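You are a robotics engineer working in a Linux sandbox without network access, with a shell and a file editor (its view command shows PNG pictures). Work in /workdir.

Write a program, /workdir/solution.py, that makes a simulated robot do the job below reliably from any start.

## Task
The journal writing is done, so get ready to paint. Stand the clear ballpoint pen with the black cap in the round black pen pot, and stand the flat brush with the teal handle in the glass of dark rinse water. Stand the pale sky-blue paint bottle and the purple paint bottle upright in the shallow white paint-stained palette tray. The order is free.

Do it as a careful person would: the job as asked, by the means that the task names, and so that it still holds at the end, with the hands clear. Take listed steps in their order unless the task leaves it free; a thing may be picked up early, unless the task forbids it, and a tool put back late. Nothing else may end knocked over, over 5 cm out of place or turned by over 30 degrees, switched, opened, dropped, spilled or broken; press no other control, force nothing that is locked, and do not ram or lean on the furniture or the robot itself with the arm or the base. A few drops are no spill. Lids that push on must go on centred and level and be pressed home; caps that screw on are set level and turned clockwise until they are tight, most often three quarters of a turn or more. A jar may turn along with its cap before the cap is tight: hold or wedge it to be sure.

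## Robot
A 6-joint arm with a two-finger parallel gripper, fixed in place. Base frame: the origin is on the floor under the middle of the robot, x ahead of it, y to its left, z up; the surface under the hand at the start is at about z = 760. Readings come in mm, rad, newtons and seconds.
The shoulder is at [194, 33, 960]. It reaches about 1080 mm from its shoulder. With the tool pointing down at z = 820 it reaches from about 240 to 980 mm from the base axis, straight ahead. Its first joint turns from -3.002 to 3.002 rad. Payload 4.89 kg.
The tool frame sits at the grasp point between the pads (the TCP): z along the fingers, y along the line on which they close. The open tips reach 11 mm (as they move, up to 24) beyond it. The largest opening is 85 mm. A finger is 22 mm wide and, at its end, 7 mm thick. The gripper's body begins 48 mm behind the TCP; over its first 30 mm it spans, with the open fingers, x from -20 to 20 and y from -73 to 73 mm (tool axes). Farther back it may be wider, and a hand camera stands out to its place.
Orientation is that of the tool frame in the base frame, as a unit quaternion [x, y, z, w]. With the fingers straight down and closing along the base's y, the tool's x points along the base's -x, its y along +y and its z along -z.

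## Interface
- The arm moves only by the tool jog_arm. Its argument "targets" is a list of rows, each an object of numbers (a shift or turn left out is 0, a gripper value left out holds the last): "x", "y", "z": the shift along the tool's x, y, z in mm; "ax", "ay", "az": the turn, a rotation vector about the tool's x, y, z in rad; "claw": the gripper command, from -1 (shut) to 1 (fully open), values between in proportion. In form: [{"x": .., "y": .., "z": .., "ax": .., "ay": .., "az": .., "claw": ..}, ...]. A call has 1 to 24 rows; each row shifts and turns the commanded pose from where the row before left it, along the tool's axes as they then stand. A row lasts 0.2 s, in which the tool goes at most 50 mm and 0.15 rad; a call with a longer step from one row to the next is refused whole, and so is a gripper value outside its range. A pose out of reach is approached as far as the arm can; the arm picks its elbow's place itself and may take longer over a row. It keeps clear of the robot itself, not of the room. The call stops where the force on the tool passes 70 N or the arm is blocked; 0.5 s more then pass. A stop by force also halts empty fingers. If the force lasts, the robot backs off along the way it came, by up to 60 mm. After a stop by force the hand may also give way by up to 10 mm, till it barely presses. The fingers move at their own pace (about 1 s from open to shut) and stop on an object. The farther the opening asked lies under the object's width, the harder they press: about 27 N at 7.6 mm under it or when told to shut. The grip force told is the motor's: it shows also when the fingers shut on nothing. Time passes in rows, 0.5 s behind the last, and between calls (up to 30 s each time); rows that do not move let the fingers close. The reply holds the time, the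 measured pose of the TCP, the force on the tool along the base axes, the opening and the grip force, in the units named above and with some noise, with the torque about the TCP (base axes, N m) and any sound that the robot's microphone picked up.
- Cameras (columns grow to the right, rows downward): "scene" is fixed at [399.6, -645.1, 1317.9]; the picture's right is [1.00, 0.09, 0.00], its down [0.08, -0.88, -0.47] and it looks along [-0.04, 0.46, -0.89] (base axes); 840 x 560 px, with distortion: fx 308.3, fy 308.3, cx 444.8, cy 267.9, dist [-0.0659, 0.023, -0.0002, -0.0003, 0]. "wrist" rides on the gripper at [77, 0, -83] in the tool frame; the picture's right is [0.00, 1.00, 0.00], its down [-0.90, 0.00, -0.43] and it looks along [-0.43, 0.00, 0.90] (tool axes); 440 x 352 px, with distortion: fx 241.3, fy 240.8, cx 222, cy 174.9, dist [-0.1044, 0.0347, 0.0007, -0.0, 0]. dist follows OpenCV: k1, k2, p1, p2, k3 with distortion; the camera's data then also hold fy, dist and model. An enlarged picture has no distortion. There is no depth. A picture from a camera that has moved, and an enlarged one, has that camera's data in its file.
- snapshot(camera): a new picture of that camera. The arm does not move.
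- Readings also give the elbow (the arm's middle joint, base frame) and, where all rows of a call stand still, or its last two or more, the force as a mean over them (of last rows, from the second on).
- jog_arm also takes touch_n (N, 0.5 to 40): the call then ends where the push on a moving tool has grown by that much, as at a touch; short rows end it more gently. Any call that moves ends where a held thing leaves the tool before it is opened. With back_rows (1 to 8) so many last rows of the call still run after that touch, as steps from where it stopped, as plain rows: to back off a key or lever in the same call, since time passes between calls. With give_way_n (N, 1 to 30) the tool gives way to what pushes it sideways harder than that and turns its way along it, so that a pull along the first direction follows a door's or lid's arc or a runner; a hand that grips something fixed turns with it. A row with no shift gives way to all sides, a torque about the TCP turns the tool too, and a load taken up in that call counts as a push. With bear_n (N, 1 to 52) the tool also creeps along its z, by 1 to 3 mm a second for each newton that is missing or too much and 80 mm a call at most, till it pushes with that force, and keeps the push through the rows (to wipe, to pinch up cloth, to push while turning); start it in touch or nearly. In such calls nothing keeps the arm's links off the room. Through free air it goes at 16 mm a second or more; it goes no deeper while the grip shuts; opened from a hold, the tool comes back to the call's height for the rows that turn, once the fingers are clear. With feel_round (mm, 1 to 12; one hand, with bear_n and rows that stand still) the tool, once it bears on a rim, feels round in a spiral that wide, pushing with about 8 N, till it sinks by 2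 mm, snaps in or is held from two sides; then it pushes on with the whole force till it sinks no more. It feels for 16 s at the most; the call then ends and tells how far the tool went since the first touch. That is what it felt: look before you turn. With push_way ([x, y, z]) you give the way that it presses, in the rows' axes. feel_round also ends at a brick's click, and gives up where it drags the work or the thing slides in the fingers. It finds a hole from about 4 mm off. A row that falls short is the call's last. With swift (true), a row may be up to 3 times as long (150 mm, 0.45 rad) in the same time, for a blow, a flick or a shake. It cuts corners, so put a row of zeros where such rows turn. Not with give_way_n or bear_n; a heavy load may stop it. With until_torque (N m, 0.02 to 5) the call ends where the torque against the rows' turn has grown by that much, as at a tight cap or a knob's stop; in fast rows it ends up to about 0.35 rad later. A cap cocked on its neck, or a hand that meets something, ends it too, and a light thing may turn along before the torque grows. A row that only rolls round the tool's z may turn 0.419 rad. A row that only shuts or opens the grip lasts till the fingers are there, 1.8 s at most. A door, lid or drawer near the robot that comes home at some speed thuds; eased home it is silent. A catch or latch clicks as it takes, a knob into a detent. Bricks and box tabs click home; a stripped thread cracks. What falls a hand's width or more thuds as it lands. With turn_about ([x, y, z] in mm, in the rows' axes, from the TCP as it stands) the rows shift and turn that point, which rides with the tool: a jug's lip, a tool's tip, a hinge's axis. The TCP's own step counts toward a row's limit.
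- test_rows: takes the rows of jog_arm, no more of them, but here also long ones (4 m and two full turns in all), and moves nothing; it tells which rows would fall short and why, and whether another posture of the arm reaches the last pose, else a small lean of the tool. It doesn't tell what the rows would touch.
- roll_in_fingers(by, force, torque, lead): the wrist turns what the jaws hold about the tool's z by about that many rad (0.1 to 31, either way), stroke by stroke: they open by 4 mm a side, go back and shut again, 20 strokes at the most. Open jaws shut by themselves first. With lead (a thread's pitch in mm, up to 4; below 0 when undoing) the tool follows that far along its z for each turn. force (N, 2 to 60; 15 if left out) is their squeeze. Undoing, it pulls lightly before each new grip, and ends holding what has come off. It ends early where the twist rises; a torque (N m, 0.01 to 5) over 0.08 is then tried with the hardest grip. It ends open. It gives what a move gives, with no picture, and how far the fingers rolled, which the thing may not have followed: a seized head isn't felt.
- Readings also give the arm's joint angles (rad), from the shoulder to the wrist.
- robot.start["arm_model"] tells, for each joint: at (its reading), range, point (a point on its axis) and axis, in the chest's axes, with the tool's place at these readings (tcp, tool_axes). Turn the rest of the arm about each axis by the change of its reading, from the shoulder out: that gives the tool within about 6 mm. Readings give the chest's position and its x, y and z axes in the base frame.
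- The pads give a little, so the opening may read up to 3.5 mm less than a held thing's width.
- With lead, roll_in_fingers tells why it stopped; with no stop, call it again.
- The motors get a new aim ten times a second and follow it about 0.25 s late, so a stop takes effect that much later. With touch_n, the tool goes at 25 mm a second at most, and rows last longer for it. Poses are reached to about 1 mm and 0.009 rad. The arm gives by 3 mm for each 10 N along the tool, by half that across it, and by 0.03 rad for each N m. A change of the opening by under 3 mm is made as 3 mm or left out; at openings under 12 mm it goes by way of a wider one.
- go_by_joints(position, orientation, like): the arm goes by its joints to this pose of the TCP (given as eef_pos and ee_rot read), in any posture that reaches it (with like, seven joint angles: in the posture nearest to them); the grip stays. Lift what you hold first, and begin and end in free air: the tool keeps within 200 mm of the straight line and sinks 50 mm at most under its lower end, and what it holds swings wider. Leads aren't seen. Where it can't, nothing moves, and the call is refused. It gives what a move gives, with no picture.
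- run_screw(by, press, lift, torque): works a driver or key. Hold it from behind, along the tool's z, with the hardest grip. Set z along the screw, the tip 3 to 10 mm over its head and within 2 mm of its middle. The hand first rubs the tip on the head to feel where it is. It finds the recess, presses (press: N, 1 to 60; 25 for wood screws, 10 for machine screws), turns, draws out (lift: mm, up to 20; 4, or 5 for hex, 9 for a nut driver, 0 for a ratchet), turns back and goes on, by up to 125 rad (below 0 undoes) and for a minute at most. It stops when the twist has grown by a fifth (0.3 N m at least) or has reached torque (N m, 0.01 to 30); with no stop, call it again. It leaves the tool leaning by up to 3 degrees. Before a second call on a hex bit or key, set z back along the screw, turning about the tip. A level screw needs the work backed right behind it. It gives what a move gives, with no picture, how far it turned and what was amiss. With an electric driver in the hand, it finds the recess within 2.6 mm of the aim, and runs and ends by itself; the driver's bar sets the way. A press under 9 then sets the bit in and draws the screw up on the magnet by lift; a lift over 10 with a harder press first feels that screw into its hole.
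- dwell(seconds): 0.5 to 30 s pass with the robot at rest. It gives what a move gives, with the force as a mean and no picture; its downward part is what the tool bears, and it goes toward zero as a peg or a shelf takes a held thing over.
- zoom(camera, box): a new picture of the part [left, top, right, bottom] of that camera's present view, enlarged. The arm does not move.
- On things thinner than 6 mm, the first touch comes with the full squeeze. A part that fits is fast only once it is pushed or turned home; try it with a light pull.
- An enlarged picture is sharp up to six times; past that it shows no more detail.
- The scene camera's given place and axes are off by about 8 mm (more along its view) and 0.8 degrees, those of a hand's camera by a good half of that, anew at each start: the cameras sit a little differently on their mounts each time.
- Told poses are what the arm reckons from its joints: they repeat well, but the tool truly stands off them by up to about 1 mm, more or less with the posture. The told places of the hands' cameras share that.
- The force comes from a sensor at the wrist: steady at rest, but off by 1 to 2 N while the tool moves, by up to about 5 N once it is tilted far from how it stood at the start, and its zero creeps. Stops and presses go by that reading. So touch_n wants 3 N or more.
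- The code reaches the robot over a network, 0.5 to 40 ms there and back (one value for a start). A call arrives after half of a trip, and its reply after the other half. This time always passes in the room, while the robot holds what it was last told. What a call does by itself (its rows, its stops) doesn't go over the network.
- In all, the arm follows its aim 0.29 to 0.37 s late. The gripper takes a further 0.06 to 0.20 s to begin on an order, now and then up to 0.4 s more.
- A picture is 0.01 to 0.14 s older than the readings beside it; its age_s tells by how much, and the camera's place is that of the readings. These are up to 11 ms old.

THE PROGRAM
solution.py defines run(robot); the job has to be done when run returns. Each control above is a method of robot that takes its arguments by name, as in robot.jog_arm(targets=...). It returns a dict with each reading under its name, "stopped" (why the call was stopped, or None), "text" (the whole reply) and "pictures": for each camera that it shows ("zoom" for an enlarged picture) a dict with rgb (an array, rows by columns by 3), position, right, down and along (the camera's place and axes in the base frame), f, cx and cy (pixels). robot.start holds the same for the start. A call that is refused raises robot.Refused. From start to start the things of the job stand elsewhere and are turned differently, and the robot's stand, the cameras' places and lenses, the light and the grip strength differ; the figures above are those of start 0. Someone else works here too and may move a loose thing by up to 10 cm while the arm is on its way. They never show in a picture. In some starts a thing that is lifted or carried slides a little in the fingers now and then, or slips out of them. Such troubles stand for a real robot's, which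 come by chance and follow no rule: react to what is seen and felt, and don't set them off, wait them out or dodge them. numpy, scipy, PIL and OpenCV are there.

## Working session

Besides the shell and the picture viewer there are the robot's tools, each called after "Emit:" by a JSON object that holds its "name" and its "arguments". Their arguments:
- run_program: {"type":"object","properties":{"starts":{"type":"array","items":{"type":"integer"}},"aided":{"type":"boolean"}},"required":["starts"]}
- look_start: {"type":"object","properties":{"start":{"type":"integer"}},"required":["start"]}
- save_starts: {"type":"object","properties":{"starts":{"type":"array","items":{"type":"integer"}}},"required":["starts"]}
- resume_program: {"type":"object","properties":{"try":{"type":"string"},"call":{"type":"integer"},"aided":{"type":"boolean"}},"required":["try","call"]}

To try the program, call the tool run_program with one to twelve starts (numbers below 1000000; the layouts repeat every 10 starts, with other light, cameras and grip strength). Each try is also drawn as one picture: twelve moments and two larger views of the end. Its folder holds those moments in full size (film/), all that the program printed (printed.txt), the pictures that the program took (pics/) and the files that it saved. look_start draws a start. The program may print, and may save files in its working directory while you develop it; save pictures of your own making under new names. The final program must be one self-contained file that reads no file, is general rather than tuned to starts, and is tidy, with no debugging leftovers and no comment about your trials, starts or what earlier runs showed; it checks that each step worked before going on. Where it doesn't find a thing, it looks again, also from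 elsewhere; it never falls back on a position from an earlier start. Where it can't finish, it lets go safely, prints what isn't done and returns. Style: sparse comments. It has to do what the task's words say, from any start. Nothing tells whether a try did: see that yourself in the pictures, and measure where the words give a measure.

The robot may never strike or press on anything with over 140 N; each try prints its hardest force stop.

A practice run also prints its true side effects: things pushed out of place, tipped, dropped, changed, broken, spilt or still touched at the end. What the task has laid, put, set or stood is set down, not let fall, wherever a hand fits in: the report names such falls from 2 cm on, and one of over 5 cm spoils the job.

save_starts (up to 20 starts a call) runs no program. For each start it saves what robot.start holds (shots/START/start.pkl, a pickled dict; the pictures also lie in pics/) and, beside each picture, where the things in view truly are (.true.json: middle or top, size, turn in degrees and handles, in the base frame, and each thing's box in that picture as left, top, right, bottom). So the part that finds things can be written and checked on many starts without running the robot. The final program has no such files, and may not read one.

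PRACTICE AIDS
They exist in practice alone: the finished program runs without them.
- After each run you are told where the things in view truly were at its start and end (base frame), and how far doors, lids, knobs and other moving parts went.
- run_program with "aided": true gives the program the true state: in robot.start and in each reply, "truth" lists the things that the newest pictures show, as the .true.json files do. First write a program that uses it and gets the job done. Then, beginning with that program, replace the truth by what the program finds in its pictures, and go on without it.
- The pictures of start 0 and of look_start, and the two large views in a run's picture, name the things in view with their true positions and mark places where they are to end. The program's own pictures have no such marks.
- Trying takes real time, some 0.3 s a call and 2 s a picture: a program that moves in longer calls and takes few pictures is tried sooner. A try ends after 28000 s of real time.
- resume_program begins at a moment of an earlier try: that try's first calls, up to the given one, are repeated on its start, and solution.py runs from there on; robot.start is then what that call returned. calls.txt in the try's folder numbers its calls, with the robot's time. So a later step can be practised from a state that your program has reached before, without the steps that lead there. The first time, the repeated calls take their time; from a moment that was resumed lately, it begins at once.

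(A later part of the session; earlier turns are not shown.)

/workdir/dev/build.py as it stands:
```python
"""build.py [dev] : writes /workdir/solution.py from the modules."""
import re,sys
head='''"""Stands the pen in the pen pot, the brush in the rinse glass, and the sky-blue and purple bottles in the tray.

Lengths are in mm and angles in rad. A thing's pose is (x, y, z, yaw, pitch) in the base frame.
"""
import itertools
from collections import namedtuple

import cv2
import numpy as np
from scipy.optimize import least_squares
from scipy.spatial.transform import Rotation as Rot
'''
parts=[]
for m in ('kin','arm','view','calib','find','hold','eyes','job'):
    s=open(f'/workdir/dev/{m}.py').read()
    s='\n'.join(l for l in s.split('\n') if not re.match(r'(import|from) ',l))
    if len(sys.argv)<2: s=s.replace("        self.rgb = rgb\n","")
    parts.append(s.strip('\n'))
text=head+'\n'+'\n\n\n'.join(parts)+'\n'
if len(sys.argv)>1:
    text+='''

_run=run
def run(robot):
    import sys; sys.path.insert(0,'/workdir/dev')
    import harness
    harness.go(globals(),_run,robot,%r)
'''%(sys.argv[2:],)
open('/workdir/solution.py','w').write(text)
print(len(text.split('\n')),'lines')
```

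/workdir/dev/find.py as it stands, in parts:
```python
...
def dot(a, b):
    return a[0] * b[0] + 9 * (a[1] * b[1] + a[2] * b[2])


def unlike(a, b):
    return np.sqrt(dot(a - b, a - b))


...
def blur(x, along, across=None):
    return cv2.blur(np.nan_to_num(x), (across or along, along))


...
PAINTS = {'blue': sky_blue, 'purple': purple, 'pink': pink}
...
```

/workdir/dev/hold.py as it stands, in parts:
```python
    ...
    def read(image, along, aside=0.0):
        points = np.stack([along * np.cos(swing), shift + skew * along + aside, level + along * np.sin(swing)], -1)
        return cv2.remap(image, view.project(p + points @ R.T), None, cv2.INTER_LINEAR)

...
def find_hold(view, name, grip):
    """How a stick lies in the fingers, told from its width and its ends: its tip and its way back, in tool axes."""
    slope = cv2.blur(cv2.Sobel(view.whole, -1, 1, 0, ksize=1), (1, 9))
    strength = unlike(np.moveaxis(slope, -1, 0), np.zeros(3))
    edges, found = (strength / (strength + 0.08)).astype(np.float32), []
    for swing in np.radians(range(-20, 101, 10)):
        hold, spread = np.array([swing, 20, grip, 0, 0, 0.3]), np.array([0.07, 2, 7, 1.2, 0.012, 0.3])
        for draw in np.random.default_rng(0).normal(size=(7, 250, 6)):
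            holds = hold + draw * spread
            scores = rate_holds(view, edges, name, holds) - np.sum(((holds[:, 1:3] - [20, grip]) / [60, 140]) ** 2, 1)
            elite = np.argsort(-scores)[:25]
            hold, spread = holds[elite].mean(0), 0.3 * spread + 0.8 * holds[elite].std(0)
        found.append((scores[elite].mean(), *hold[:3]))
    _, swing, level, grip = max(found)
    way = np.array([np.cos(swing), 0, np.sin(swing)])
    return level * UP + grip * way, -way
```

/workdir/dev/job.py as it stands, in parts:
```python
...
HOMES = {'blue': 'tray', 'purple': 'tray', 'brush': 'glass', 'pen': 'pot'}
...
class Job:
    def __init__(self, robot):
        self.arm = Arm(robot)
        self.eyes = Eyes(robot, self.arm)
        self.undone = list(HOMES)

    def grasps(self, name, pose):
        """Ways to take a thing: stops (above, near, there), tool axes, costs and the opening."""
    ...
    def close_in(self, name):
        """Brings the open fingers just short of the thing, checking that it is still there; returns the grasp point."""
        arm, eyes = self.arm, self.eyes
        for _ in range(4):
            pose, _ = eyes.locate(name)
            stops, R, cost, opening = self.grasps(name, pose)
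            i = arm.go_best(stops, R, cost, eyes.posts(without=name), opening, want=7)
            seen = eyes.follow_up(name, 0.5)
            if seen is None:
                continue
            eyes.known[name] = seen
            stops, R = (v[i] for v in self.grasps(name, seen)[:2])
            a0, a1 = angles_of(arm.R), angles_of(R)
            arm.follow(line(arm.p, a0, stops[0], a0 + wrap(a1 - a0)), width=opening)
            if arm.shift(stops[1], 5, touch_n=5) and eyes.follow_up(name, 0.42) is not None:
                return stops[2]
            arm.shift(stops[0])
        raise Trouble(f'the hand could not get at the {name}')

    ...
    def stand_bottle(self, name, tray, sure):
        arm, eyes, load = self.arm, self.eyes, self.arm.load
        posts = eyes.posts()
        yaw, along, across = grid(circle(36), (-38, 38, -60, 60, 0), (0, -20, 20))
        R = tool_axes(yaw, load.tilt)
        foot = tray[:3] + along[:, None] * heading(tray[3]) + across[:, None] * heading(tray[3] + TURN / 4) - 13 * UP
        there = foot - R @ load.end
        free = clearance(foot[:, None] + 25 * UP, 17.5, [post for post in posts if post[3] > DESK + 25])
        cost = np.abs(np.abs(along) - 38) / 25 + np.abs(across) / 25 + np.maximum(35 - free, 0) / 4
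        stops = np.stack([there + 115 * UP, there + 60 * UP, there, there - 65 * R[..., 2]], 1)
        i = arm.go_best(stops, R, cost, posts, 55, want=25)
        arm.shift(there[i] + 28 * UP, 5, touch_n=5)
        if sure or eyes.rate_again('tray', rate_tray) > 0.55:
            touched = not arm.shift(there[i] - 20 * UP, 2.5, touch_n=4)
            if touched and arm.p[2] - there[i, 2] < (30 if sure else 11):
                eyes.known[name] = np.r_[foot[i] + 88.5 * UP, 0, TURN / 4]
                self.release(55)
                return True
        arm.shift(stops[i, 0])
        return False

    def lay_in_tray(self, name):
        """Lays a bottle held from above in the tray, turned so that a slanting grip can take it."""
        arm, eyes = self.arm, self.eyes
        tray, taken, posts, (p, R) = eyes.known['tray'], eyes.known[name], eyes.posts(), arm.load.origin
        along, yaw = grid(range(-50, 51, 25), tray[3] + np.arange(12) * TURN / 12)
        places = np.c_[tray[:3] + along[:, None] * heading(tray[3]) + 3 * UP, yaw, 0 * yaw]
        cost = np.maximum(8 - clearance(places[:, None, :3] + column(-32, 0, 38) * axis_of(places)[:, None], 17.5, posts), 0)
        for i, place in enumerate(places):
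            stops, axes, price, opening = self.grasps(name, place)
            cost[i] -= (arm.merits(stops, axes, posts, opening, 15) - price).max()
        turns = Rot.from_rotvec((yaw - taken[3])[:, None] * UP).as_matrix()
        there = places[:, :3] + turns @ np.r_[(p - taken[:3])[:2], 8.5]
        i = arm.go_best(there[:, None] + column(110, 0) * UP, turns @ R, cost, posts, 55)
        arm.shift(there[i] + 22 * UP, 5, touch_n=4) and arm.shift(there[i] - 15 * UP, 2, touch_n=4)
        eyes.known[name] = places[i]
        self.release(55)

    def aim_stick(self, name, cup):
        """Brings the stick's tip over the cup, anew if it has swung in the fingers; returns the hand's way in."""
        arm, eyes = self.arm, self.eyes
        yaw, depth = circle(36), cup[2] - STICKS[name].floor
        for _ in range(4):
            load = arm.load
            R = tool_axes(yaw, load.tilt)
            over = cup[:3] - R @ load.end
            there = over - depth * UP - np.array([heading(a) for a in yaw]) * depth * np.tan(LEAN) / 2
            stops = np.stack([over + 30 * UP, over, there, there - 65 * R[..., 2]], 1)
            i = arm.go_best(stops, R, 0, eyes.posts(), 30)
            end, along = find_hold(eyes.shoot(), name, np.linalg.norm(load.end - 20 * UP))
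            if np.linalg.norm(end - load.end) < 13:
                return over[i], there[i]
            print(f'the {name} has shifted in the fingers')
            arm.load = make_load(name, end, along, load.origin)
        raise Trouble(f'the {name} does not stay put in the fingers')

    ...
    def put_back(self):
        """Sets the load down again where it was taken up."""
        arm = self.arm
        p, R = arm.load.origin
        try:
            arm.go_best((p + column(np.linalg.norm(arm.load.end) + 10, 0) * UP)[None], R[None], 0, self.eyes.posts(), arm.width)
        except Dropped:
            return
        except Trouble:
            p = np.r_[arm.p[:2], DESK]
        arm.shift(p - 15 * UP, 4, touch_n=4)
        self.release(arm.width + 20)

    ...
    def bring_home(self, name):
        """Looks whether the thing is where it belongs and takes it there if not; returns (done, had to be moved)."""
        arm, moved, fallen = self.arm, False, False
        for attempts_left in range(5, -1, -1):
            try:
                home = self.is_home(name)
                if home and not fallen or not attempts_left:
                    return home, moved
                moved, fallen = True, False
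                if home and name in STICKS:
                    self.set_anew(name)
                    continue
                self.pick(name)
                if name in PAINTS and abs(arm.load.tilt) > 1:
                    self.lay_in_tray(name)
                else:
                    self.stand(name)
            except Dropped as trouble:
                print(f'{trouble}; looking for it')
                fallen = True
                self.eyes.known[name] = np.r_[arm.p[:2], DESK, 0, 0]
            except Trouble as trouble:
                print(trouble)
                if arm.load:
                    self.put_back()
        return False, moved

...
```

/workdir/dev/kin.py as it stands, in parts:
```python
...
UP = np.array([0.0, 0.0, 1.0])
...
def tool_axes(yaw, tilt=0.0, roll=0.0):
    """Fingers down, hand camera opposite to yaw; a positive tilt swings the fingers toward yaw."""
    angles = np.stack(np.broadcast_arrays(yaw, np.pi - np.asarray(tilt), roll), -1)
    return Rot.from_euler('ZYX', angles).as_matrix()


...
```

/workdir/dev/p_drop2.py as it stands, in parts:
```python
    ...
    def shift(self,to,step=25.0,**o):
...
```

```bash
cd /workdir/dev; python - <<'E'
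s=open('job.py').read()
s=s.replace("arm.shift(there[i] + 22 * UP, 5, touch_n=4) and arm.shift(there[i] - 15 * UP, 2, touch_n=4)","arm.shift(there[i] - 15 * UP, 2.5, touch_n=4)")
s=s.replace("arm.shift(p - 15 * UP, 4, touch_n=4)","arm.shift(p - 15 * UP, 2.5, touch_n=4)")
s=s.replace('''        for _ in range(4):
            load = arm.load
            R = tool_axes(yaw, load.tilt)''','''        for tolerance in (13, 15, 18, 21):
            load = arm.load
            R = tool_axes(yaw, load.tilt)''').replace("if np.linalg.norm(end - load.end) < 13:","if np.linalg.norm(end - load.end) < tolerance:")
s=s.replace("        self.undone = list(HOMES)\n","        self.undone = list(HOMES)\n        self.falls = {name: [] for name in HOMES}\n")
s=s.replace("(-38, 38, -60, 60, 0), (0, -20, 20))","(-38, 38, -60, 60, -78, 78, 0), (0, -20, 20))")
s=s.replace('''np.maximum(35 - free, 0) / 4
''','''np.maximum(35 - free, 0) / 4
        for fall in self.falls[name]:
            cost += np.maximum(65 - np.linalg.norm(foot[:, :2] - fall[:2], axis=1), 0) / 5
''')
s=s.replace('''                moved, fallen = True, False
                if home''','''                if fallen and name in PAINTS:
                    self.falls[name].append(self.eyes.known[name])
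                moved, fallen = True, False
                if home''')
s=s.replace("self.falls = {name: [] for name in HOMES}","self.falls = {name: [] for name in PAINTS}")
open('job.py','w').write(s)
E
python build.py dev p_drop2
```

```text
1257 lines
```

Emit:
{"name": "run_program", "arguments": {"starts": [233,239,300,301], "aided": true}}

```text
start 233: the program crashed; ended at 292 s after 233 calls; force stops 0; side effects: flat brush is still touched; picture: runs/030_start233/film.png
truly, at the start (base frame, mm): ballpoint pen middle [674.0, -311.0, 768.0], turned -130.0 degrees; pen pot middle [538.0, -468.0, 811.0], turned 95.0 degrees; flat brush middle [337.0, -472.0, 765.0], turned 104.0 degrees; rinse glass middle [511.0, -118.0, 800.0], turned 74.0 degrees; paint bottle middle [873.0, 203.0, 807.0], turned 82.0 degrees; palette tray top [382.0, 81.0, 764.0], turned 79.0 degrees; paint bottle middle [899.0, 180.0, 807.0], turned -28.0 degrees; pebble picture offcut middle [600.0, 265.0, 764.0], its own corners [[582.0, 277.0, 764.0], [579.0, 261.0, 764.0], [618.0, 253.0, 763.0], [621.0, 269.0, 764.0]], 100% lying open; night picture middle [655.0, 309.0, 764.0], its own corners [[635.0, 343.0, 764.0], [625.0, 284.0, 764.0], [674.0, 275.0, 764.0], [685.0, 334.0, 764.0]], 100% lying open; cream paper sheet middle [642.0, 312.0, 763.0], its own corners [[571.0, 377.0, 763.0], [564.0, 257.0, 763.0], [713.0, 248.0, 763.0], [721.0, 368.0, 763.0]], 100% lying open; blue paint flip lid middle [873.0, 203.0, 859.0], turned to -0.0 degrees (shut 0.0, open 150.0); tree picture middle [697.0, 292.0, 765.0], its own corners [[722.0, 361.0, 764.0], [623.0, 285.0, 764.0], [672.0, 222.0, 763.0], [771.0, 298.0, 766.0]], 100% lying open; paint bottle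 cap middle [873.0, 203.0, 848.0], turned 82.0 degrees; lake picture middle [748.0, 296.0, 765.0], its own corners [[755.0, 353.0, 764.0], [692.0, 282.0, 764.0], [740.0, 239.0, 764.0], [804.0, 309.0, 764.0]], 100% lying open; purple paint flip lid middle [899.0, 180.0, 859.0], turned to -0.0 degrees (shut 0.0, open 150.0); grey paper scrap middle [753.0, 295.0, 764.0], its own corners [[721.0, 346.0, 764.0], [715.0, 247.0, 764.0], [785.0, 243.0, 764.0], [791.0, 342.0, 764.0]], 100% lying open
truly, at the end (base frame, mm): ballpoint pen middle [674.0, -311.0, 768.0], turned -130.0 degrees; pen pot middle [538.0, -468.0, 811.0], turned 95.0 degrees; flat brush middle [534.0, -71.0, 958.0], turned -114.0 degrees; rinse glass middle [511.0, -118.0, 800.0], turned 74.0 degrees; paint bottle middle [375.0, 43.0, 808.0], turned -18.0 degrees; paint bottle middle [416.0, 154.0, 808.0], turned -34.0 degrees; blue paint flip lid middle [376.0, 43.0, 860.0], turned to -0.0 degrees (shut 0.0, open 150.0); paint bottle cap middle [375.0, 43.0, 849.0], turned -18.0 degrees; purple paint flip lid middle [417.0, 154.0, 860.0], turned to 0.0 degrees (shut 0.0, open 150.0); paint bottle cap middle [416.0, 154.0, 849.0], turned -34.0 degrees; journal front pages middle [747.0, -71.0, 771.0], turned to 180.8 degrees (shut 0.0, open 183.0); palette tray middle [382.0, 81.0, 769.0], turned 79.0 degrees; written journal page middle [812.0, -189.0, 775.0], turned to -0.0 degrees (shut 0.0, open 181.0); pink clip jaw middle [821.0, 24.0, 783.0], turned to 11.9 degrees (shut 0.0, open 34.0); art journal middle [815.0, -189.0, 769.0], turned -61.0 degrees; pen cap middle [631.0, -365.0, 769.0], turned -130.0 degrees
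truly, parts that move: blue paint flip lid turns from 0 (shut) to 150 (open) degrees: -0 at the start, -0 to 0.6 on the way, -0 at the end; purple paint flip lid turns from 0 (shut) to 150 (open) degrees: -0 at the start, -0 to 0.1 on the way, 0 at the end; journal front pages turns from 0 (shut) to 183 (open) degrees: 180.8 at the start, 180.8 to 180.8 on the way, 180.8 at the end; pink clip jaw turns from 0 (shut) to 34 (open) degrees: 11.9 at the start, 11.9 to 11.9 on the way, 11.9 at the end; pink paint flip lid turns from 0 (shut) to 150 (open) degrees: -0 at the start, -0 to -0 on the way, -0 at the end; written journal page turns from 0 (shut) to 181 (open) degrees: -0 at the start, -0 to -0 on the way, -0 at the end; blank journal page turns from 0 (shut) to 181 (open) degrees: -0 at the start, -0 to -0 on the way, -0 at the end
the blue was let go; looking for it
the purple was let go; looking for it
Traceback (most recent call last):
  File "solution.py", line 1256, in run
    harness.go(globals(),_run,robot,['p_drop2'])
    ~~~~~~~~~~^^^^^^^^^^^^^^^^^^^^^^^^^^^^^^^^^^
  File "/workdir/dev/harness.py", line 62, in go
    try: run(robot)
         ~~~^^^^^^^
  File "solution.py", line 1243, in run
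    stage()
    ~~~~~^^
  File "solution.py", line 1227, in work
    results = {name: self.bring_home(name) for name in HOMES}
                     ~~~~~~~~~~~~~~~^^^^^^
  File "solution.py", line 1208, in bring_home
    self.stand(name)
    ~~~~~~~~~~^^^^^^
  File "solution.py", line 1127, in stand
    if (self.stand_stick if name in STICKS else self.stand_bottle)(name, home, sure):
       ~~~~~~~~~~~~~~~~~~~~~~~~~~~~~~~~~~~~~~~~~~~~~~~~~~~~~~~~~~~^^^^^^^^^^^^^^^^^^
  File "/workdir/dev/harness.py", line 16, in h
    try: r=g(self,*a,**k)
           ~^^^^^^^^^^^^^
  File "solution.py", line 1106, in stand_stick
    over, there = self.aim_stick(name, cup)
                  ~~~~~~~~~~~~~~^^^^^^^^^^^
  File "solution.py", line 1097, in aim_stick
    end, along = find_hold(eyes.shoot(), name, np.linalg.norm(load.end - 20 * UP))
                 ~~~~~~~~~^^^^^^^^^^^^^^^^^^^^^^^^^^^^^^^^^^^^^^^^^^^^^^^^^^^^^^^^
  File "/workdir/dev/harness.py", line 49, in fh
    def fh(v,n,g): r=gfh(v,n,g); say('   hold',n,round(g),r[0].round(),round(np.degrees(np.arctan2(-r[1][2],-r[1][0])))); return r
                     ~~~^^^^^^^
  File "solution.py", line 736, in find_hold
    strength = unlike(np.moveaxis(slope, -1, 0), np.zeros(3))
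  File "solution.py", line 428, in unlike
    return np.sqrt(dot(a - b, a - b))
                       ~~^~~
ValueError: operands could not be broadcast together with shapes (3,400,488) (3,)

start 239: the program crashed; ended at 318 s after 250 calls; force stops 0; side effects: flat brush is still touched; picture: runs/030_start239/film.png
truly, at the start (base frame, mm): ballpoint pen middle [624.0, -261.0, 768.0], turned -130.0 degrees; pen pot middle [418.0, -598.0, 809.0], turned -79.0 degrees; flat brush middle [474.0, -198.0, 765.0], turned 78.0 degrees; rinse glass middle [456.0, -27.0, 800.0], turned 55.0 degrees; paint bottle middle [823.0, 253.0, 807.0], turned 82.0 degrees; palette tray top [361.0, 246.0, 764.0], turned -22.0 degrees; paint bottle middle [849.0, 230.0, 807.0], turned -28.0 degrees; pen cap middle [581.0, -315.0, 769.0], turned -130.0 degrees; paint towel middle [700.0, -379.0, 774.0], its own corners [[645.0, -281.0, 766.0], [640.0, -290.0, 772.0], [627.0, -292.0, 776.0], [652.0, -282.0, 783.0]], 27% lying open
truly, at the end (base frame, mm): ballpoint pen middle [624.0, -261.0, 768.0], turned -130.0 degrees; pen pot middle [418.0, -598.0, 809.0], turned -79.0 degrees; flat brush middle [516.0, 97.0, 946.0], turned 65.0 degrees; rinse glass middle [456.0, -27.0, 800.0], turned 55.0 degrees; paint bottle middle [326.0, 262.0, 808.0], turned 11.0 degrees; palette tray top [361.0, 246.0, 764.0], turned -22.0 degrees; paint bottle middle [437.0, 238.0, 808.0], turned 87.0 degrees; purple paint flip lid middle [437.0, 238.0, 860.0], turned to -0.0 degrees (shut 0.0, open 150.0); paint bottle cap middle [437.0, 238.0, 849.0], turned 87.0 degrees; journal front pages middle [697.0, -21.0, 771.0], turned to 180.8 degrees (shut 0.0, open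 183.0); blue paint flip lid middle [326.0, 262.0, 860.0], turned to -0.0 degrees (shut 0.0, open 150.0); paint bottle cap middle [326.0, 262.0, 849.0], turned 11.0 degrees; palette tray middle [361.0, 246.0, 769.0], turned -22.0 degrees; pink clip jaw middle [771.0, 74.0, 783.0], turned to 11.9 degrees (shut 0.0, open 34.0); pink clip middle [773.0, 75.0, 771.0], turned -136.0 degrees; pebble picture offcut middle [550.0, 315.0, 764.0], its own corners [[532.0, 327.0, 764.0], [529.0, 311.0, 764.0], [568.0, 303.0, 763.0], [571.0, 319.0, 764.0]], 100% lying open
truly, parts that move: journal front pages turns from 0 (shut) to 183 (open) degrees: 180.8 at the start, 180.8 to 180.8 on the way, 180.8 at the end; written journal page turns from 0 (shut) to 181 (open) degrees: -0 at the start, -0 to -0 on the way, -0 at the end; pink clip jaw turns from 0 (shut) to 34 (open) degrees: 11.9 at the start, 11.9 to 11.9 on the way, 11.9 at the end; blue paint flip lid turns from 0 (shut) to 150 (open) degrees: -0 at the start, -0 to 0.3 on the way, -0 at the end; purple paint flip lid turns from 0 (shut) to 150 (open) degrees: -0 at the start, -0 to -0 on the way, -0 at the end; pink paint flip lid turns from 0 (shut) to 150 (open) degrees: -0 at the start, -0 to -0 on the way, -0 at the end; stamp case lid turns from 0 (shut) to 175 (open) degrees: -0 at the start, -0 to -0 on the way, -0 at the end; heat tool switch slides from 0 (shut) to 12 (open) mm: 0 at the start, 0 to 0 on the way, 0 at the end
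the blue was let go; looking for it
the purple was let go; looking for it
the brush slipped out of the fingers; looking for it
Traceback (most recent call last):
  File "solution.py", line 1256, in run
    harness.go(globals(),_run,robot,['p_drop2'])
    ~~~~~~~~~~^^^^^^^^^^^^^^^^^^^^^^^^^^^^^^^^^^
  File "/workdir/dev/harness.py", line 62, in go
    try: run(robot)
         ~~~^^^^^^^
  File "solution.py", line 1243, in run
    stage()
    ~~~~~^^
  File "solution.py", line 1227, in work
    results = {name: self.bring_home(name) for name in HOMES}
                     ~~~~~~~~~~~~~~~^^^^^^
  File "solution.py", line 1208, in bring_home
    self.stand(name)
    ~~~~~~~~~~^^^^^^
  File "solution.py", line 1127, in stand
    if (self.stand_stick if name in STICKS else self.stand_bottle)(name, home, sure):
       ~~~~~~~~~~~~~~~~~~~~~~~~~~~~~~~~~~~~~~~~~~~~~~~~~~~~~~~~~~~^^^^^^^^^^^^^^^^^^
  File "/workdir/dev/harness.py", line 16, in h
    try: r=g(self,*a,**k)
           ~^^^^^^^^^^^^^
  File "solution.py", line 1106, in stand_stick
    over, there = self.aim_stick(name, cup)
                  ~~~~~~~~~~~~~~^^^^^^^^^^^
  File "solution.py", line 1097, in aim_stick
    end, along = find_hold(eyes.shoot(), name, np.linalg.norm(load.end - 20 * UP))
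                 ~~~~~~~~~^^^^^^^^^^^^^^^^^^^^^^^^^^^^^^^^^^^^^^^^^^^^^^^^^^^^^^^^
  File "/workdir/dev/harness.py", line 49, in fh
    def fh(v,n,g): r=gfh(v,n,g); say('   hold',n,round(g),r[0].round(),round(np.degrees(np.arctan2(-r[1][2],-r[1][0])))); return r
                     ~~~^^^^^^^
  File "solution.py", line 736, in find_hold
    strength = unlike(np.moveaxis(slope, -1, 0), np.zeros(3))
  File "solution.py", line 428, in unlike
    return np.sqrt(dot(a - b, a - b))
                       ~~^~~
ValueError: operands could not be broadcast together with shapes (3,400,488) (3,)

start 300: the program crashed; ended at 305 s after 211 calls; force stops 0; side effects: flat brush is still touched; picture: runs/030_start300/film.png
truly, at the start (base frame, mm): ballpoint pen middle [363.0, -661.0, 768.0], turned -175.0 degrees; pen pot middle [161.0, -467.0, 809.0], turned -180.0 degrees; flat brush middle [13.0, -586.0, 765.0], turned 49.0 degrees; rinse glass middle [424.0, -341.0, 800.0], turned 29.0 degrees; paint bottle middle [867.0, -438.0, 807.0], turned 37.0 degrees; palette tray top [606.0, -57.0, 764.0], turned -112.0 degrees; paint bottle middle [869.0, -473.0, 807.0], turned -73.0 degrees; pen cap middle [294.0, -669.0, 769.0], turned -175.0 degrees
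truly, at the end (base frame, mm): ballpoint pen middle [363.0, -661.0, 768.0], turned -175.0 degrees; pen pot middle [161.0, -467.0, 809.0], turned -180.0 degrees; flat brush middle [467.0, -312.0, 958.0], turned -145.0 degrees; rinse glass middle [424.0, -341.0, 800.0], turned 29.0 degrees; paint bottle middle [592.0, -92.0, 808.0], turned 14.0 degrees; paint bottle middle [618.0, 24.0, 808.0], turned -53.0 degrees; blue paint flip lid middle [593.0, -92.0, 860.0], turned to -0.0 degrees (shut 0.0, open 150.0); paint bottle cap middle [592.0, -92.0, 849.0], turned 14.0 degrees; journal front pages middle [585.0, -543.0, 771.0], turned to 180.8 degrees (shut 0.0, open 183.0); pebble picture offcut middle [718.0, -202.0, 764.0], its own corners [[713.0, -181.0, 764.0], [700.0, -190.0, 764.0], [723.0, -223.0, 763.0], [736.0, -214.0, 764.0]], 100% lying open; palette tray middle [606.0, -57.0, 769.0], turned -112.0 degrees; pink clip jaw middle [704.0, -528.0, 783.0], turned to 11.9 degrees (shut 0.0, open 34.0); pink clip middle [706.0, -529.0, 771.0], turned 179.0 degrees; purple paint flip lid middle [618.0, 24.0, 860.0], turned to 0.0 degrees (shut 0.0, open 150.0); paint bottle cap middle [618.0, 24.0, 849.0], turned -53.0 degrees; cream paper sheet middle [781.0, -198.0, 763.0], its own corners [[776.0, -102.0, 763.0], [687.0, -181.0, 763.0], [786.0, -294.0, 763.0], [876.0, -214.0, 763.0]], 100% lying open
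truly, parts that move: journal front pages turns from 0 (shut) to 183 (open) degrees: 180.8 at the start, 180.8 to 180.8 on the way, 180.8 at the end; blue paint flip lid turns from 0 (shut) to 150 (open) degrees: -0 at the start, -0 to 0.1 on the way, -0 at the end; pink clip jaw turns from 0 (shut) to 34 (open) degrees: 11.9 at the start, 11.9 to 11.9 on the way, 11.9 at the end; pink paint flip lid turns from 0 (shut) to 150 (open) degrees: -0 at the start, -0 to -0 on the way, -0 at the end; purple paint flip lid turns from 0 (shut) to 150 (open) degrees: -0 at the start, -0 to 0.2 on the way, 0 at the end; written journal page turns from 0 (shut) to 181 (open) degrees: -0 at the start, -0 to -0 on the way, -0 at the end
the blue was let go; looking for it
the purple was let go; looking for it
Traceback (most recent call last):
  File "solution.py", line 1256, in run
    harness.go(globals(),_run,robot,['p_drop2'])
    ~~~~~~~~~~^^^^^^^^^^^^^^^^^^^^^^^^^^^^^^^^^^
  File "/workdir/dev/harness.py", line 62, in go
    try: run(robot)
         ~~~^^^^^^^
  File "solution.py", line 1243, in run
    stage()
    ~~~~~^^
  File "solution.py", line 1227, in work
    results = {name: self.bring_home(name) for name in HOMES}
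                     ~~~~~~~~~~~~~~~^^^^^^
  File "solution.py", line 1208, in bring_home
    self.stand(name)
    ~~~~~~~~~~^^^^^^
  File "solution.py", line 1127, in stand
    if (self.stand_stick if name in STICKS else self.stand_bottle)(name, home, sure):
       ~~~~~~~~~~~~~~~~~~~~~~~~~~~~~~~~~~~~~~~~~~~~~~~~~~~~~~~~~~~^^^^^^^^^^^^^^^^^^
  File "/workdir/dev/harness.py", line 16, in h
    try: r=g(self,*a,**k)
           ~^^^^^^^^^^^^^
  File "solution.py", line 1106, in stand_stick
    over, there = self.aim_stick(name, cup)
                  ~~~~~~~~~~~~~~^^^^^^^^^^^
  File "solution.py", line 1097, in aim_stick
    end, along = find_hold(eyes.shoot(), name, np.linalg.norm(load.end - 20 * UP))
                 ~~~~~~~~~^^^^^^^^^^^^^^^^^^^^^^^^^^^^^^^^^^^^^^^^^^^^^^^^^^^^^^^^
  File "/workdir/dev/harness.py", line 49, in fh
    def fh(v,n,g): r=gfh(v,n,g); say('   hold',n,round(g),r[0].round(),round(np.degrees(np.arctan2(-r[1][2],-r[1][0])))); return r
                     ~~~^^^^^^^
  File "solution.py", line 736, in find_hold
    strength = unlike(np.moveaxis(slope, -1, 0), np.zeros(3))
  File "solution.py", line 428, in unlike
    return np.sqrt(dot(a - b, a - b))
                       ~~^~~
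ValueError: operands could not be broadcast together with shapes (3,400,488) (3,)

start 301: the program crashed; ended at 363 s after 250 calls; force stops 0; side effects: flat brush is still touched; picture: runs/030_start301/film.png
truly, at the start (base frame, mm): ballpoint pen middle [327.0, -696.0, 768.0], turned -175.0 degrees; pen pot middle [45.0, -702.0, 809.0], turned -79.0 degrees; flat brush middle [148.0, -469.0, 765.0], turned -25.0 degrees; rinse glass middle [385.0, -358.0, 800.0], turned -10.0 degrees; paint bottle middle [832.0, -474.0, 807.0], turned 37.0 degrees; palette tray top [574.0, -59.0, 764.0], turned 139.0 degrees; paint bottle middle [833.0, -508.0, 807.0], turned -73.0 degrees; palette tray middle [574.0, -59.0, 769.0], turned 139.0 degrees; pebble picture offcut middle [683.0, -237.0, 764.0], its own corners [[678.0, -216.0, 764.0], [665.0, -225.0, 764.0], [687.0, -258.0, 763.0], [700.0, -249.0, 764.0]], 100% lying open
truly, at the end (base frame, mm): ballpoint pen middle [327.0, -696.0, 768.0], turned -175.0 degrees; pen pot middle [45.0, -702.0, 809.0], turned -79.0 degrees; flat brush middle [371.0, -406.0, 955.0], turned 75.0 degrees; rinse glass middle [385.0, -358.0, 800.0], turned -10.0 degrees; paint bottle middle [546.0, -22.0, 808.0], turned 21.0 degrees; palette tray top [573.0, -60.0, 764.0], turned 139.0 degrees; journal front pages middle [550.0, -578.0, 771.0], turned to 180.8 degrees (shut 0.0, open 183.0); pen cap middle [259.0, -704.0, 769.0], turned -175.0 degrees; pink clip jaw middle [669.0, -564.0, 783.0], turned to 11.9 degrees (shut 0.0, open 34.0); written journal page middle [512.0, -707.0, 775.0], turned to -0.0 degrees (shut 0.0, open 181.0); art journal middle [513.0, -710.0, 769.0], turned -106.0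 degrees; pebble picture offcut middle [683.0, -237.0, 764.0], its own corners [[678.0, -216.0, 764.0], [665.0, -225.0, 764.0], [687.0, -258.0, 763.0], [700.0, -249.0, 764.0]], 100% lying open
truly, parts that move: journal front pages turns from 0 (shut) to 183 (open) degrees: 180.8 at the start, 180.8 to 180.8 on the way, 180.8 at the end; blue paint flip lid turns from 0 (shut) to 150 (open) degrees: -0 at the start, -0 to 0.1 on the way, -0 at the end; pink paint flip lid turns from 0 (shut) to 150 (open) degrees: -0 at the start, -0 to -0 on the way, -0 at the end; pink clip jaw turns from 0 (shut) to 34 (open) degrees: 11.9 at the start, 11.9 to 11.9 on the way, 11.9 at the end; purple paint flip lid turns from 0 (shut) to 150 (open) degrees: -0 at the start, -0 to 0.1 on the way, -0 at the end; written journal page turns from 0 (shut) to 181 (open) degrees: -0 at the start, -0 to -0 on the way, -0 at the end; heat tool switch slides from 0 (shut) to 12 (open) mm: 0 at the start, 0 to 0 on the way, 0 at the end
the blue was let go; looking for it
the purple was let go; looking for it
the purple slipped out of the fingers; looking for it
Traceback (most recent call last):
  File "solution.py", line 1256, in run
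    harness.go(globals(),_run,robot,['p_drop2'])
    ~~~~~~~~~~^^^^^^^^^^^^^^^^^^^^^^^^^^^^^^^^^^
  File "/workdir/dev/harness.py", line 62, in go
    try: run(robot)
         ~~~^^^^^^^
  File "solution.py", line 1243, in run
    stage()
    ~~~~~^^
  File "solution.py", line 1227, in work
    results = {name: self.bring_home(name) for name in HOMES}
                     ~~~~~~~~~~~~~~~^^^^^^
  File "solution.py", line 1208, in bring_home
    self.stand(name)
    ~~~~~~~~~~^^^^^^
  File "solution.py", line 1127, in stand
    if (self.stand_stick if name in STICKS else self.stand_bottle)(name, home, sure):
       ~~~~~~~~~~~~~~~~~~~~~~~~~~~~~~~~~~~~~~~~~~~~~~~~~~~~~~~~~~~^^^^^^^^^^^^^^^^^^
  File "/workdir/dev/harness.py", line 16, in h
    try: r=g(self,*a,**k)
           ~^^^^^^^^^^^^^
  File "solution.py", line 1106, in stand_stick
    over, there = self.aim_stick(name, cup)
                  ~~~~~~~~~~~~~~^^^^^^^^^^^
  File "solution.py", line 1097, in aim_stick
    end, along = find_hold(eyes.shoot(), name, np.linalg.norm(load.end - 20 * UP))
                 ~~~~~~~~~^^^^^^^^^^^^^^^^^^^^^^^^^^^^^^^^^^^^^^^^^^^^^^^^^^^^^^^^
  File "/workdir/dev/harness.py", line 49, in fh
    def fh(v,n,g): r=gfh(v,n,g); say('   hold',n,round(g),r[0].round(),round(np.degrees(np.arctan2(-r[1][2],-r[1][0])))); return r
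                     ~~~^^^^^^^
  File "solution.py", line 736, in find_hold
    strength = unlike(np.moveaxis(slope, -1, 0), np.zeros(3))
  File "solution.py", line 428, in unlike
    return np.sqrt(dot(a - b, a - b))
                       ~~^~~
ValueError: operands could not be broadcast together with shapes (3,400,488) (3,)
```

```bash
cd /workdir/dev; python - <<'E'
s=open('hold.py').read()
s=s.replace('''    slope = cv2.blur(cv2.Sobel(view.whole, -1, 1, 0, ksize=1), (1, 9))
    strength = unlike(np.moveaxis(slope, -1, 0), np.zeros(3))
''','''    slope = np.moveaxis(cv2.blur(cv2.Sobel(view.whole, -1, 1, 0, ksize=1), (1, 9)), -1, 0)
    strength = np.sqrt(dot(slope, slope))
''')
open('hold.py','w').write(s)
s=open('job.py').read()
s=s.replace('''            stage()
        except Trouble as trouble:
            print(trouble)''','''            stage()
        except Exception as trouble:
            print(f'stopped: {trouble!r}')''')
open('job.py','w').write(s)
E
grep -n "unlike(" *.py | grep -v "^find_v2\|^pen_" ; python build.py dev p_drop2
```

```text
find.py:53:def unlike(a, b):
find.py:117:    outline = share(ramp(unlike(at(along, 14 * sides), outside), 0.1, 0.5) * (1 - paint(outside)))
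find.py:150:    size = dot(seen, seen) + dot(wanted, wanted) + 0.1 * unlike(left, right) ** 2
find.py:206:    line = ramp(unlike(rim, outer), 0.08, 0.5) * (0.4 + 0.6 * ramp(ridge(rim, inner, outer), 0.05, 0.3))
find.py:220:    line = share(ramp(unlike(rim, outer), 0.05, 0.5), 0.7)
find.py:231:        sides.append(share(ramp(unlike(inner, outer), 0.1, 0.4) * ramp(inner[0], 4.4, 4.1)))
find.py:241:            edges.append(share(ramp(unlike(inner, outer), 0.12, 0.6) * grey(inner), 0.3))
1257 lines
```

Emit:
{"name": "run_program", "arguments": {"starts": [233,302,304], "aided": true}}

```text
start 233: the program ran to its end; ended at 449 s after 345 calls; force stops 0; side effects: none; picture: runs/031_start233/film.png
truly, at the start (base frame, mm): ballpoint pen middle [674.0, -311.0, 768.0], turned -130.0 degrees; pen pot middle [538.0, -468.0, 811.0], turned 95.0 degrees; flat brush middle [337.0, -472.0, 765.0], turned 104.0 degrees; rinse glass middle [511.0, -118.0, 800.0], turned 74.0 degrees; paint bottle middle [873.0, 203.0, 807.0], turned 82.0 degrees; palette tray top [382.0, 81.0, 764.0], turned 79.0 degrees; paint bottle middle [899.0, 180.0, 807.0], turned -28.0 degrees; pebble picture offcut middle [600.0, 265.0, 764.0], its own corners [[582.0, 277.0, 764.0], [579.0, 261.0, 764.0], [618.0, 253.0, 763.0], [621.0, 269.0, 764.0]], 100% lying open; night picture middle [655.0, 309.0, 764.0], its own corners [[635.0, 343.0, 764.0], [625.0, 284.0, 764.0], [674.0, 275.0, 764.0], [685.0, 334.0, 764.0]], 100% lying open; cream paper sheet middle [642.0, 312.0, 763.0], its own corners [[571.0, 377.0, 763.0], [564.0, 257.0, 763.0], [713.0, 248.0, 763.0], [721.0, 368.0, 763.0]], 100% lying open; blue paint flip lid middle [873.0, 203.0, 859.0], turned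 to -0.0 degrees (shut 0.0, open 150.0); tree picture middle [697.0, 292.0, 765.0], its own corners [[722.0, 361.0, 764.0], [623.0, 285.0, 764.0], [672.0, 222.0, 763.0], [771.0, 298.0, 766.0]], 100% lying open; paint bottle cap middle [873.0, 203.0, 848.0], turned 82.0 degrees; lake picture middle [748.0, 296.0, 765.0], its own corners [[755.0, 353.0, 764.0], [692.0, 282.0, 764.0], [740.0, 239.0, 764.0], [804.0, 309.0, 764.0]], 100% lying open; purple paint flip lid middle [899.0, 180.0, 859.0], turned to -0.0 degrees (shut 0.0, open 150.0); grey paper scrap middle [753.0, 295.0, 764.0], its own corners [[721.0, 346.0, 764.0], [715.0, 247.0, 764.0], [785.0, 243.0, 764.0], [791.0, 342.0, 764.0]], 100% lying open
truly, at the end (base frame, mm): ballpoint pen middle [531.0, -466.0, 824.0], turned -45.0 degrees; pen pot middle [538.0, -468.0, 811.0], turned 95.0 degrees; flat brush middle [492.0, -91.0, 844.0], turned -49.0 degrees; rinse glass middle [511.0, -118.0, 800.0], turned 74.0 degrees; paint bottle middle [376.0, 45.0, 808.0], turned 26.0 degrees; palette tray top [382.0, 81.0, 764.0], turned 79.0 degrees; paint bottle middle [375.0, 162.0, 808.0], turned -31.0 degrees; pen cap middle [491.0, -478.0, 879.0], turned -45.0 degrees; kraft art board middle [632.0, -605.0, 761.0], turned 3.0 degrees; paint towel middle [750.0, -429.0, 774.0], its own corners [[695.0, -331.0, 766.0], [690.0, -340.0, 772.0], [677.0, -342.0, 776.0], [702.0, -332.0, 783.0]], 27% lying open; wooden stamp middle [655.0, -770.0, 773.0], turned -93.0 degrees; wooden stamp middle [730.0, -770.0, 773.0], turned -86.0 degrees; heat tool switch middle [898.0, -638.0, 812.0], slid to 0.0 (shut 0.0, open 12.0); heat tool middle [874.0, -650.0, 784.0], turned -152.0 degrees
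truly, parts that move: blue paint flip lid turns from 0 (shut) to 150 (open) degrees: -0 at the start, -0 to 0.1 on the way, -0 at the end; purple paint flip lid turns from 0 (shut) to 150 (open) degrees: -0 at the start, -0 to 0.1 on the way, 0 at the end; journal front pages turns from 0 (shut) to 183 (open) degrees: 180.8 at the start, 180.8 to 180.8 on the way, 180.8 at the end; pink clip jaw turns from 0 (shut) to 34 (open) degrees: 11.9 at the start, 11.9 to 11.9 on the way, 11.9 at the end; pink paint flip lid turns from 0 (shut) to 150 (open) degrees: -0 at the start, -0 to -0 on the way, -0 at the end; written journal page turns from 0 (shut) to 181 (open) degrees: -0 at the start, -0 to -0 on the way, -0 at the end; blank journal page turns from 0 (shut) to 181 (open) degrees: -0 at the start, -0 to -0 on the way, -0 at the end; stamp case lid turns from 0 (shut) to 175 (open) degrees: -0 at the start, -0 to -0 on the way, -0 at the end
the blue was let go; looking for it
the purple was let go; looking for it
the brush has shifted in the fingers
the brush was let go; looking for it
the pen was let go; looking for it
Done: the pen, the brush and both bottles are in their places.

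start 302: the program ran to its end; ended at 460 s after 338 calls; force stops 0; side effects: none; picture: runs/031_start302/film.png
truly, at the start (base frame, mm): ballpoint pen middle [724.0, -261.0, 768.0], turned -130.0 degrees; pen pot middle [455.0, -536.0, 809.0], turned 73.0 degrees; flat brush middle [494.0, -277.0, 765.0], turned -174.0 degrees; rinse glass middle [417.0, -156.0, 800.0], turned 93.0 degrees; paint bottle middle [923.0, 253.0, 807.0], turned 82.0 degrees; palette tray top [449.0, 186.0, 764.0], turned -106.0 degrees; paint bottle middle [949.0, 230.0, 807.0], turned -28.0 degrees; pebble picture offcut middle [650.0, 315.0, 764.0], its own corners [[632.0, 327.0, 764.0], [629.0, 311.0, 764.0], [668.0, 303.0, 763.0], [671.0, 319.0, 764.0]], 100% lying open; palette tray middle [449.0, 186.0, 769.0], turned -106.0 degrees; cream paper sheet middle [692.0, 362.0, 763.0], its own corners [[621.0, 427.0, 763.0], [614.0, 307.0, 763.0], [763.0, 298.0, 763.0], [771.0, 418.0, 763.0]], 100% lying open; night picture middle [705.0, 359.0, 764.0], its own corners [[685.0, 393.0, 764.0], [675.0, 334.0, 764.0], [724.0, 325.0, 764.0], [735.0, 384.0, 764.0]], 100% lying open; tree picture middle [747.0, 342.0, 765.0], its own corners [[772.0, 411.0, 764.0], [673.0, 335.0, 764.0], [722.0, 272.0, 763.0], [821.0, 348.0, 766.0]], 100% lying open; lake picture middle [798.0, 346.0, 765.0], its own corners [[805.0, 403.0, 764.0], [742.0, 332.0, 764.0], [790.0, 289.0, 764.0], [854.0, 359.0, 764.0]], 100% lying open; white art board middle [705.0, 580.0, 761.0], turned -4.0 degrees; grey paper scrap middle [803.0, 345.0, 764.0], its own corners [[771.0, 396.0, 764.0], [765.0, 297.0, 764.0], [835.0, 293.0, 764.0], [841.0, 392.0, 764.0]], 100% lying open
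truly, at the end (base frame, mm): ballpoint pen middle [449.0, -541.0, 823.0], turned 16.0 degrees; pen pot middle [455.0, -536.0, 809.0], turned 73.0 degrees; flat brush middle [433.0, -128.0, 845.0], turned -127.0 degrees; rinse glass middle [416.0, -156.0, 800.0], turned 92.0 degrees; paint bottle middle [458.0, 224.0, 808.0], turned 153.0 degrees; palette tray top [449.0, 186.0, 764.0], turned -106.0 degrees; paint bottle middle [445.0, 105.0, 808.0], turned 6.0 degrees; pen cap middle [409.0, -545.0, 878.0], turned 16.0 degrees; kraft art board middle [682.0, -555.0, 761.0], turned 3.0 degrees; wooden stamp middle [705.0, -720.0, 773.0], turned -93.0 degrees; wooden stamp middle [780.0, -720.0, 773.0], turned -86.0 degrees; paint towel middle [800.0, -379.0, 774.0], its own corners [[745.0, -281.0, 766.0], [740.0, -290.0, 772.0], [727.0, -292.0, 776.0], [752.0, -282.0, 783.0]], 27% lying open
truly, parts that move: journal front pages turns from 0 (shut) to 183 (open) degrees: 180.8 at the start, 180.8 to 180.8 on the way, 180.8 at the end; blue paint flip lid turns from 0 (shut) to 150 (open) degrees: -0 at the start, -0 to 0.5 on the way, -0 at the end; purple paint flip lid turns from 0 (shut) to 150 (open) degrees: -0 at the start, -0 to 0.3 on the way, -0 at the end; pink paint flip lid turns from 0 (shut) to 150 (open) degrees: -0 at the start, -0 to -0 on the way, -0 at the end; pink clip jaw turns from 0 (shut) to 34 (open) degrees: 11.9 at the start, 11.9 to 11.9 on the way, 11.9 at the end; written journal page turns from 0 (shut) to 181 (open) degrees: -0 at the start, -0 to -0 on the way, -0 at the end; stamp case lid turns from 0 (shut) to 175 (open) degrees: -0 at the start, -0 to -0 on the way, -0 at the end; blank journal page turns from 0 (shut)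 to 181 (open) degrees: -0 at the start, -0 to -0 on the way, -0 at the end
the blue was let go; looking for it
the purple was let go; looking for it
the brush was let go; looking for it
the pen was let go; looking for it
Done: the pen, the brush and both bottles are in their places.

start 304: the program ran to its end; ended at 480 s after 344 calls; force stops 0; side effects: none; picture: runs/031_start304/film.png
truly, at the start (base frame, mm): ballpoint pen middle [363.0, -661.0, 768.0], turned -175.0 degrees; pen pot middle [87.0, -699.0, 809.0], turned 104.0 degrees; flat brush middle [81.0, -558.0, 765.0], turned 49.0 degrees; rinse glass middle [270.0, -349.0, 800.0], turned 21.0 degrees; paint bottle middle [867.0, -438.0, 807.0], turned 37.0 degrees; palette tray top [625.0, -34.0, 764.0], turned -84.0 degrees; paint bottle middle [869.0, -473.0, 807.0], turned -73.0 degrees; pebble picture offcut middle [718.0, -202.0, 764.0], its own corners [[713.0, -180.0, 764.0], [700.0, -189.0, 764.0], [723.0, -223.0, 763.0], [736.0, -214.0, 764.0]], 100% lying open; cream paper sheet middle [781.0, -198.0, 763.0], its own corners [[776.0, -102.0, 763.0], [687.0, -181.0, 763.0], [786.0, -293.0, 763.0], [876.0, -214.0, 763.0]], 100% lying open; night picture middle [788.0, -209.0, 764.0], its own corners [[798.0, -171.0, 764.0], [749.0, -205.0, 764.0], [777.0, -246.0, 764.0], [827.0, -212.0, 764.0]], 100% lying open; palette tray middle [625.0, -34.0, 769.0], turned -84.0 degrees; tree picture middle [805.0, -251.0, 765.0], its own corners [[872.0, -219.0, 764.0], [748.0, -203.0, 764.0], [738.0, -282.0, 763.0], [862.0, -299.0, 766.0]], 100% lying open
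truly, at the end (base frame, mm): ballpoint pen middle [76.0, -700.0, 824.0], turned 53.0 degrees; pen pot middle [87.0, -699.0, 809.0], turned 104.0 degrees; flat brush middle [239.0, -353.0, 844.0], turned 4.0 degrees; rinse glass middle [271.0, -350.0, 800.0], turned 19.0 degrees; paint bottle middle [621.0, 4.0, 808.0], turned -12.0 degrees; palette tray top [625.0, -34.0, 764.0], turned -84.0 degrees; paint bottle middle [653.0, -106.0, 808.0], turned -38.0 degrees; pen cap middle [43.0, -682.0, 882.0], turned 53.0 degrees; kraft art board middle [125.0, -839.0, 761.0], turned -42.0 degrees; paint towel middle [333.0, -798.0, 774.0], its own corners [[364.0, -690.0, 766.0], [353.0, -693.0, 772.0], [343.0, -685.0, 776.0], [368.0, -695.0, 783.0]], 27% lying open; heat tool middle [265.0, -1043.0, 784.0], turned 163.0 degrees
truly, parts that move: journal front pages turns from 0 (shut) to 183 (open) degrees: 180.8 at the start, 180.8 to 180.8 on the way, 180.8 at the end; blue paint flip lid turns from 0 (shut) to 150 (open) degrees: -0 at the start, -0 to 0.2 on the way, -0 at the end; pink clip jaw turns from 0 (shut) to 34 (open) degrees: 11.9 at the start, 11.9 to 11.9 on the way, 11.9 at the end; pink paint flip lid turns from 0 (shut) to 150 (open) degrees: -0 at the start, -0 to -0 on the way, -0 at the end; purple paint flip lid turns from 0 (shut) to 150 (open) degrees: -0 at the start, -0 to 0.1 on the way, 0 at the end; written journal page turns from 0 (shut) to 181 (open) degrees: -0 at the start, -0 to -0 on the way, -0 at the end; stamp case lid turns from 0 (shut) to 175 (open) degrees: -0 at the start, -0 to -0 on the way, -0 at the end; heat tool switch slides from 0 (shut) to 12 (open) mm: 0 at the start, 0 to 0 on the way, 0 at the end
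the blue was let go; looking for it
the purple was let go; looking for it
the brush was let go; looking for it
the pen was let go; looking for it
Done: the pen, the brush and both bottles are in their places.
```

```bash
cd /workdir/dev; python build.py dev p_drop 0.7 0
```

```text
1257 lines
```

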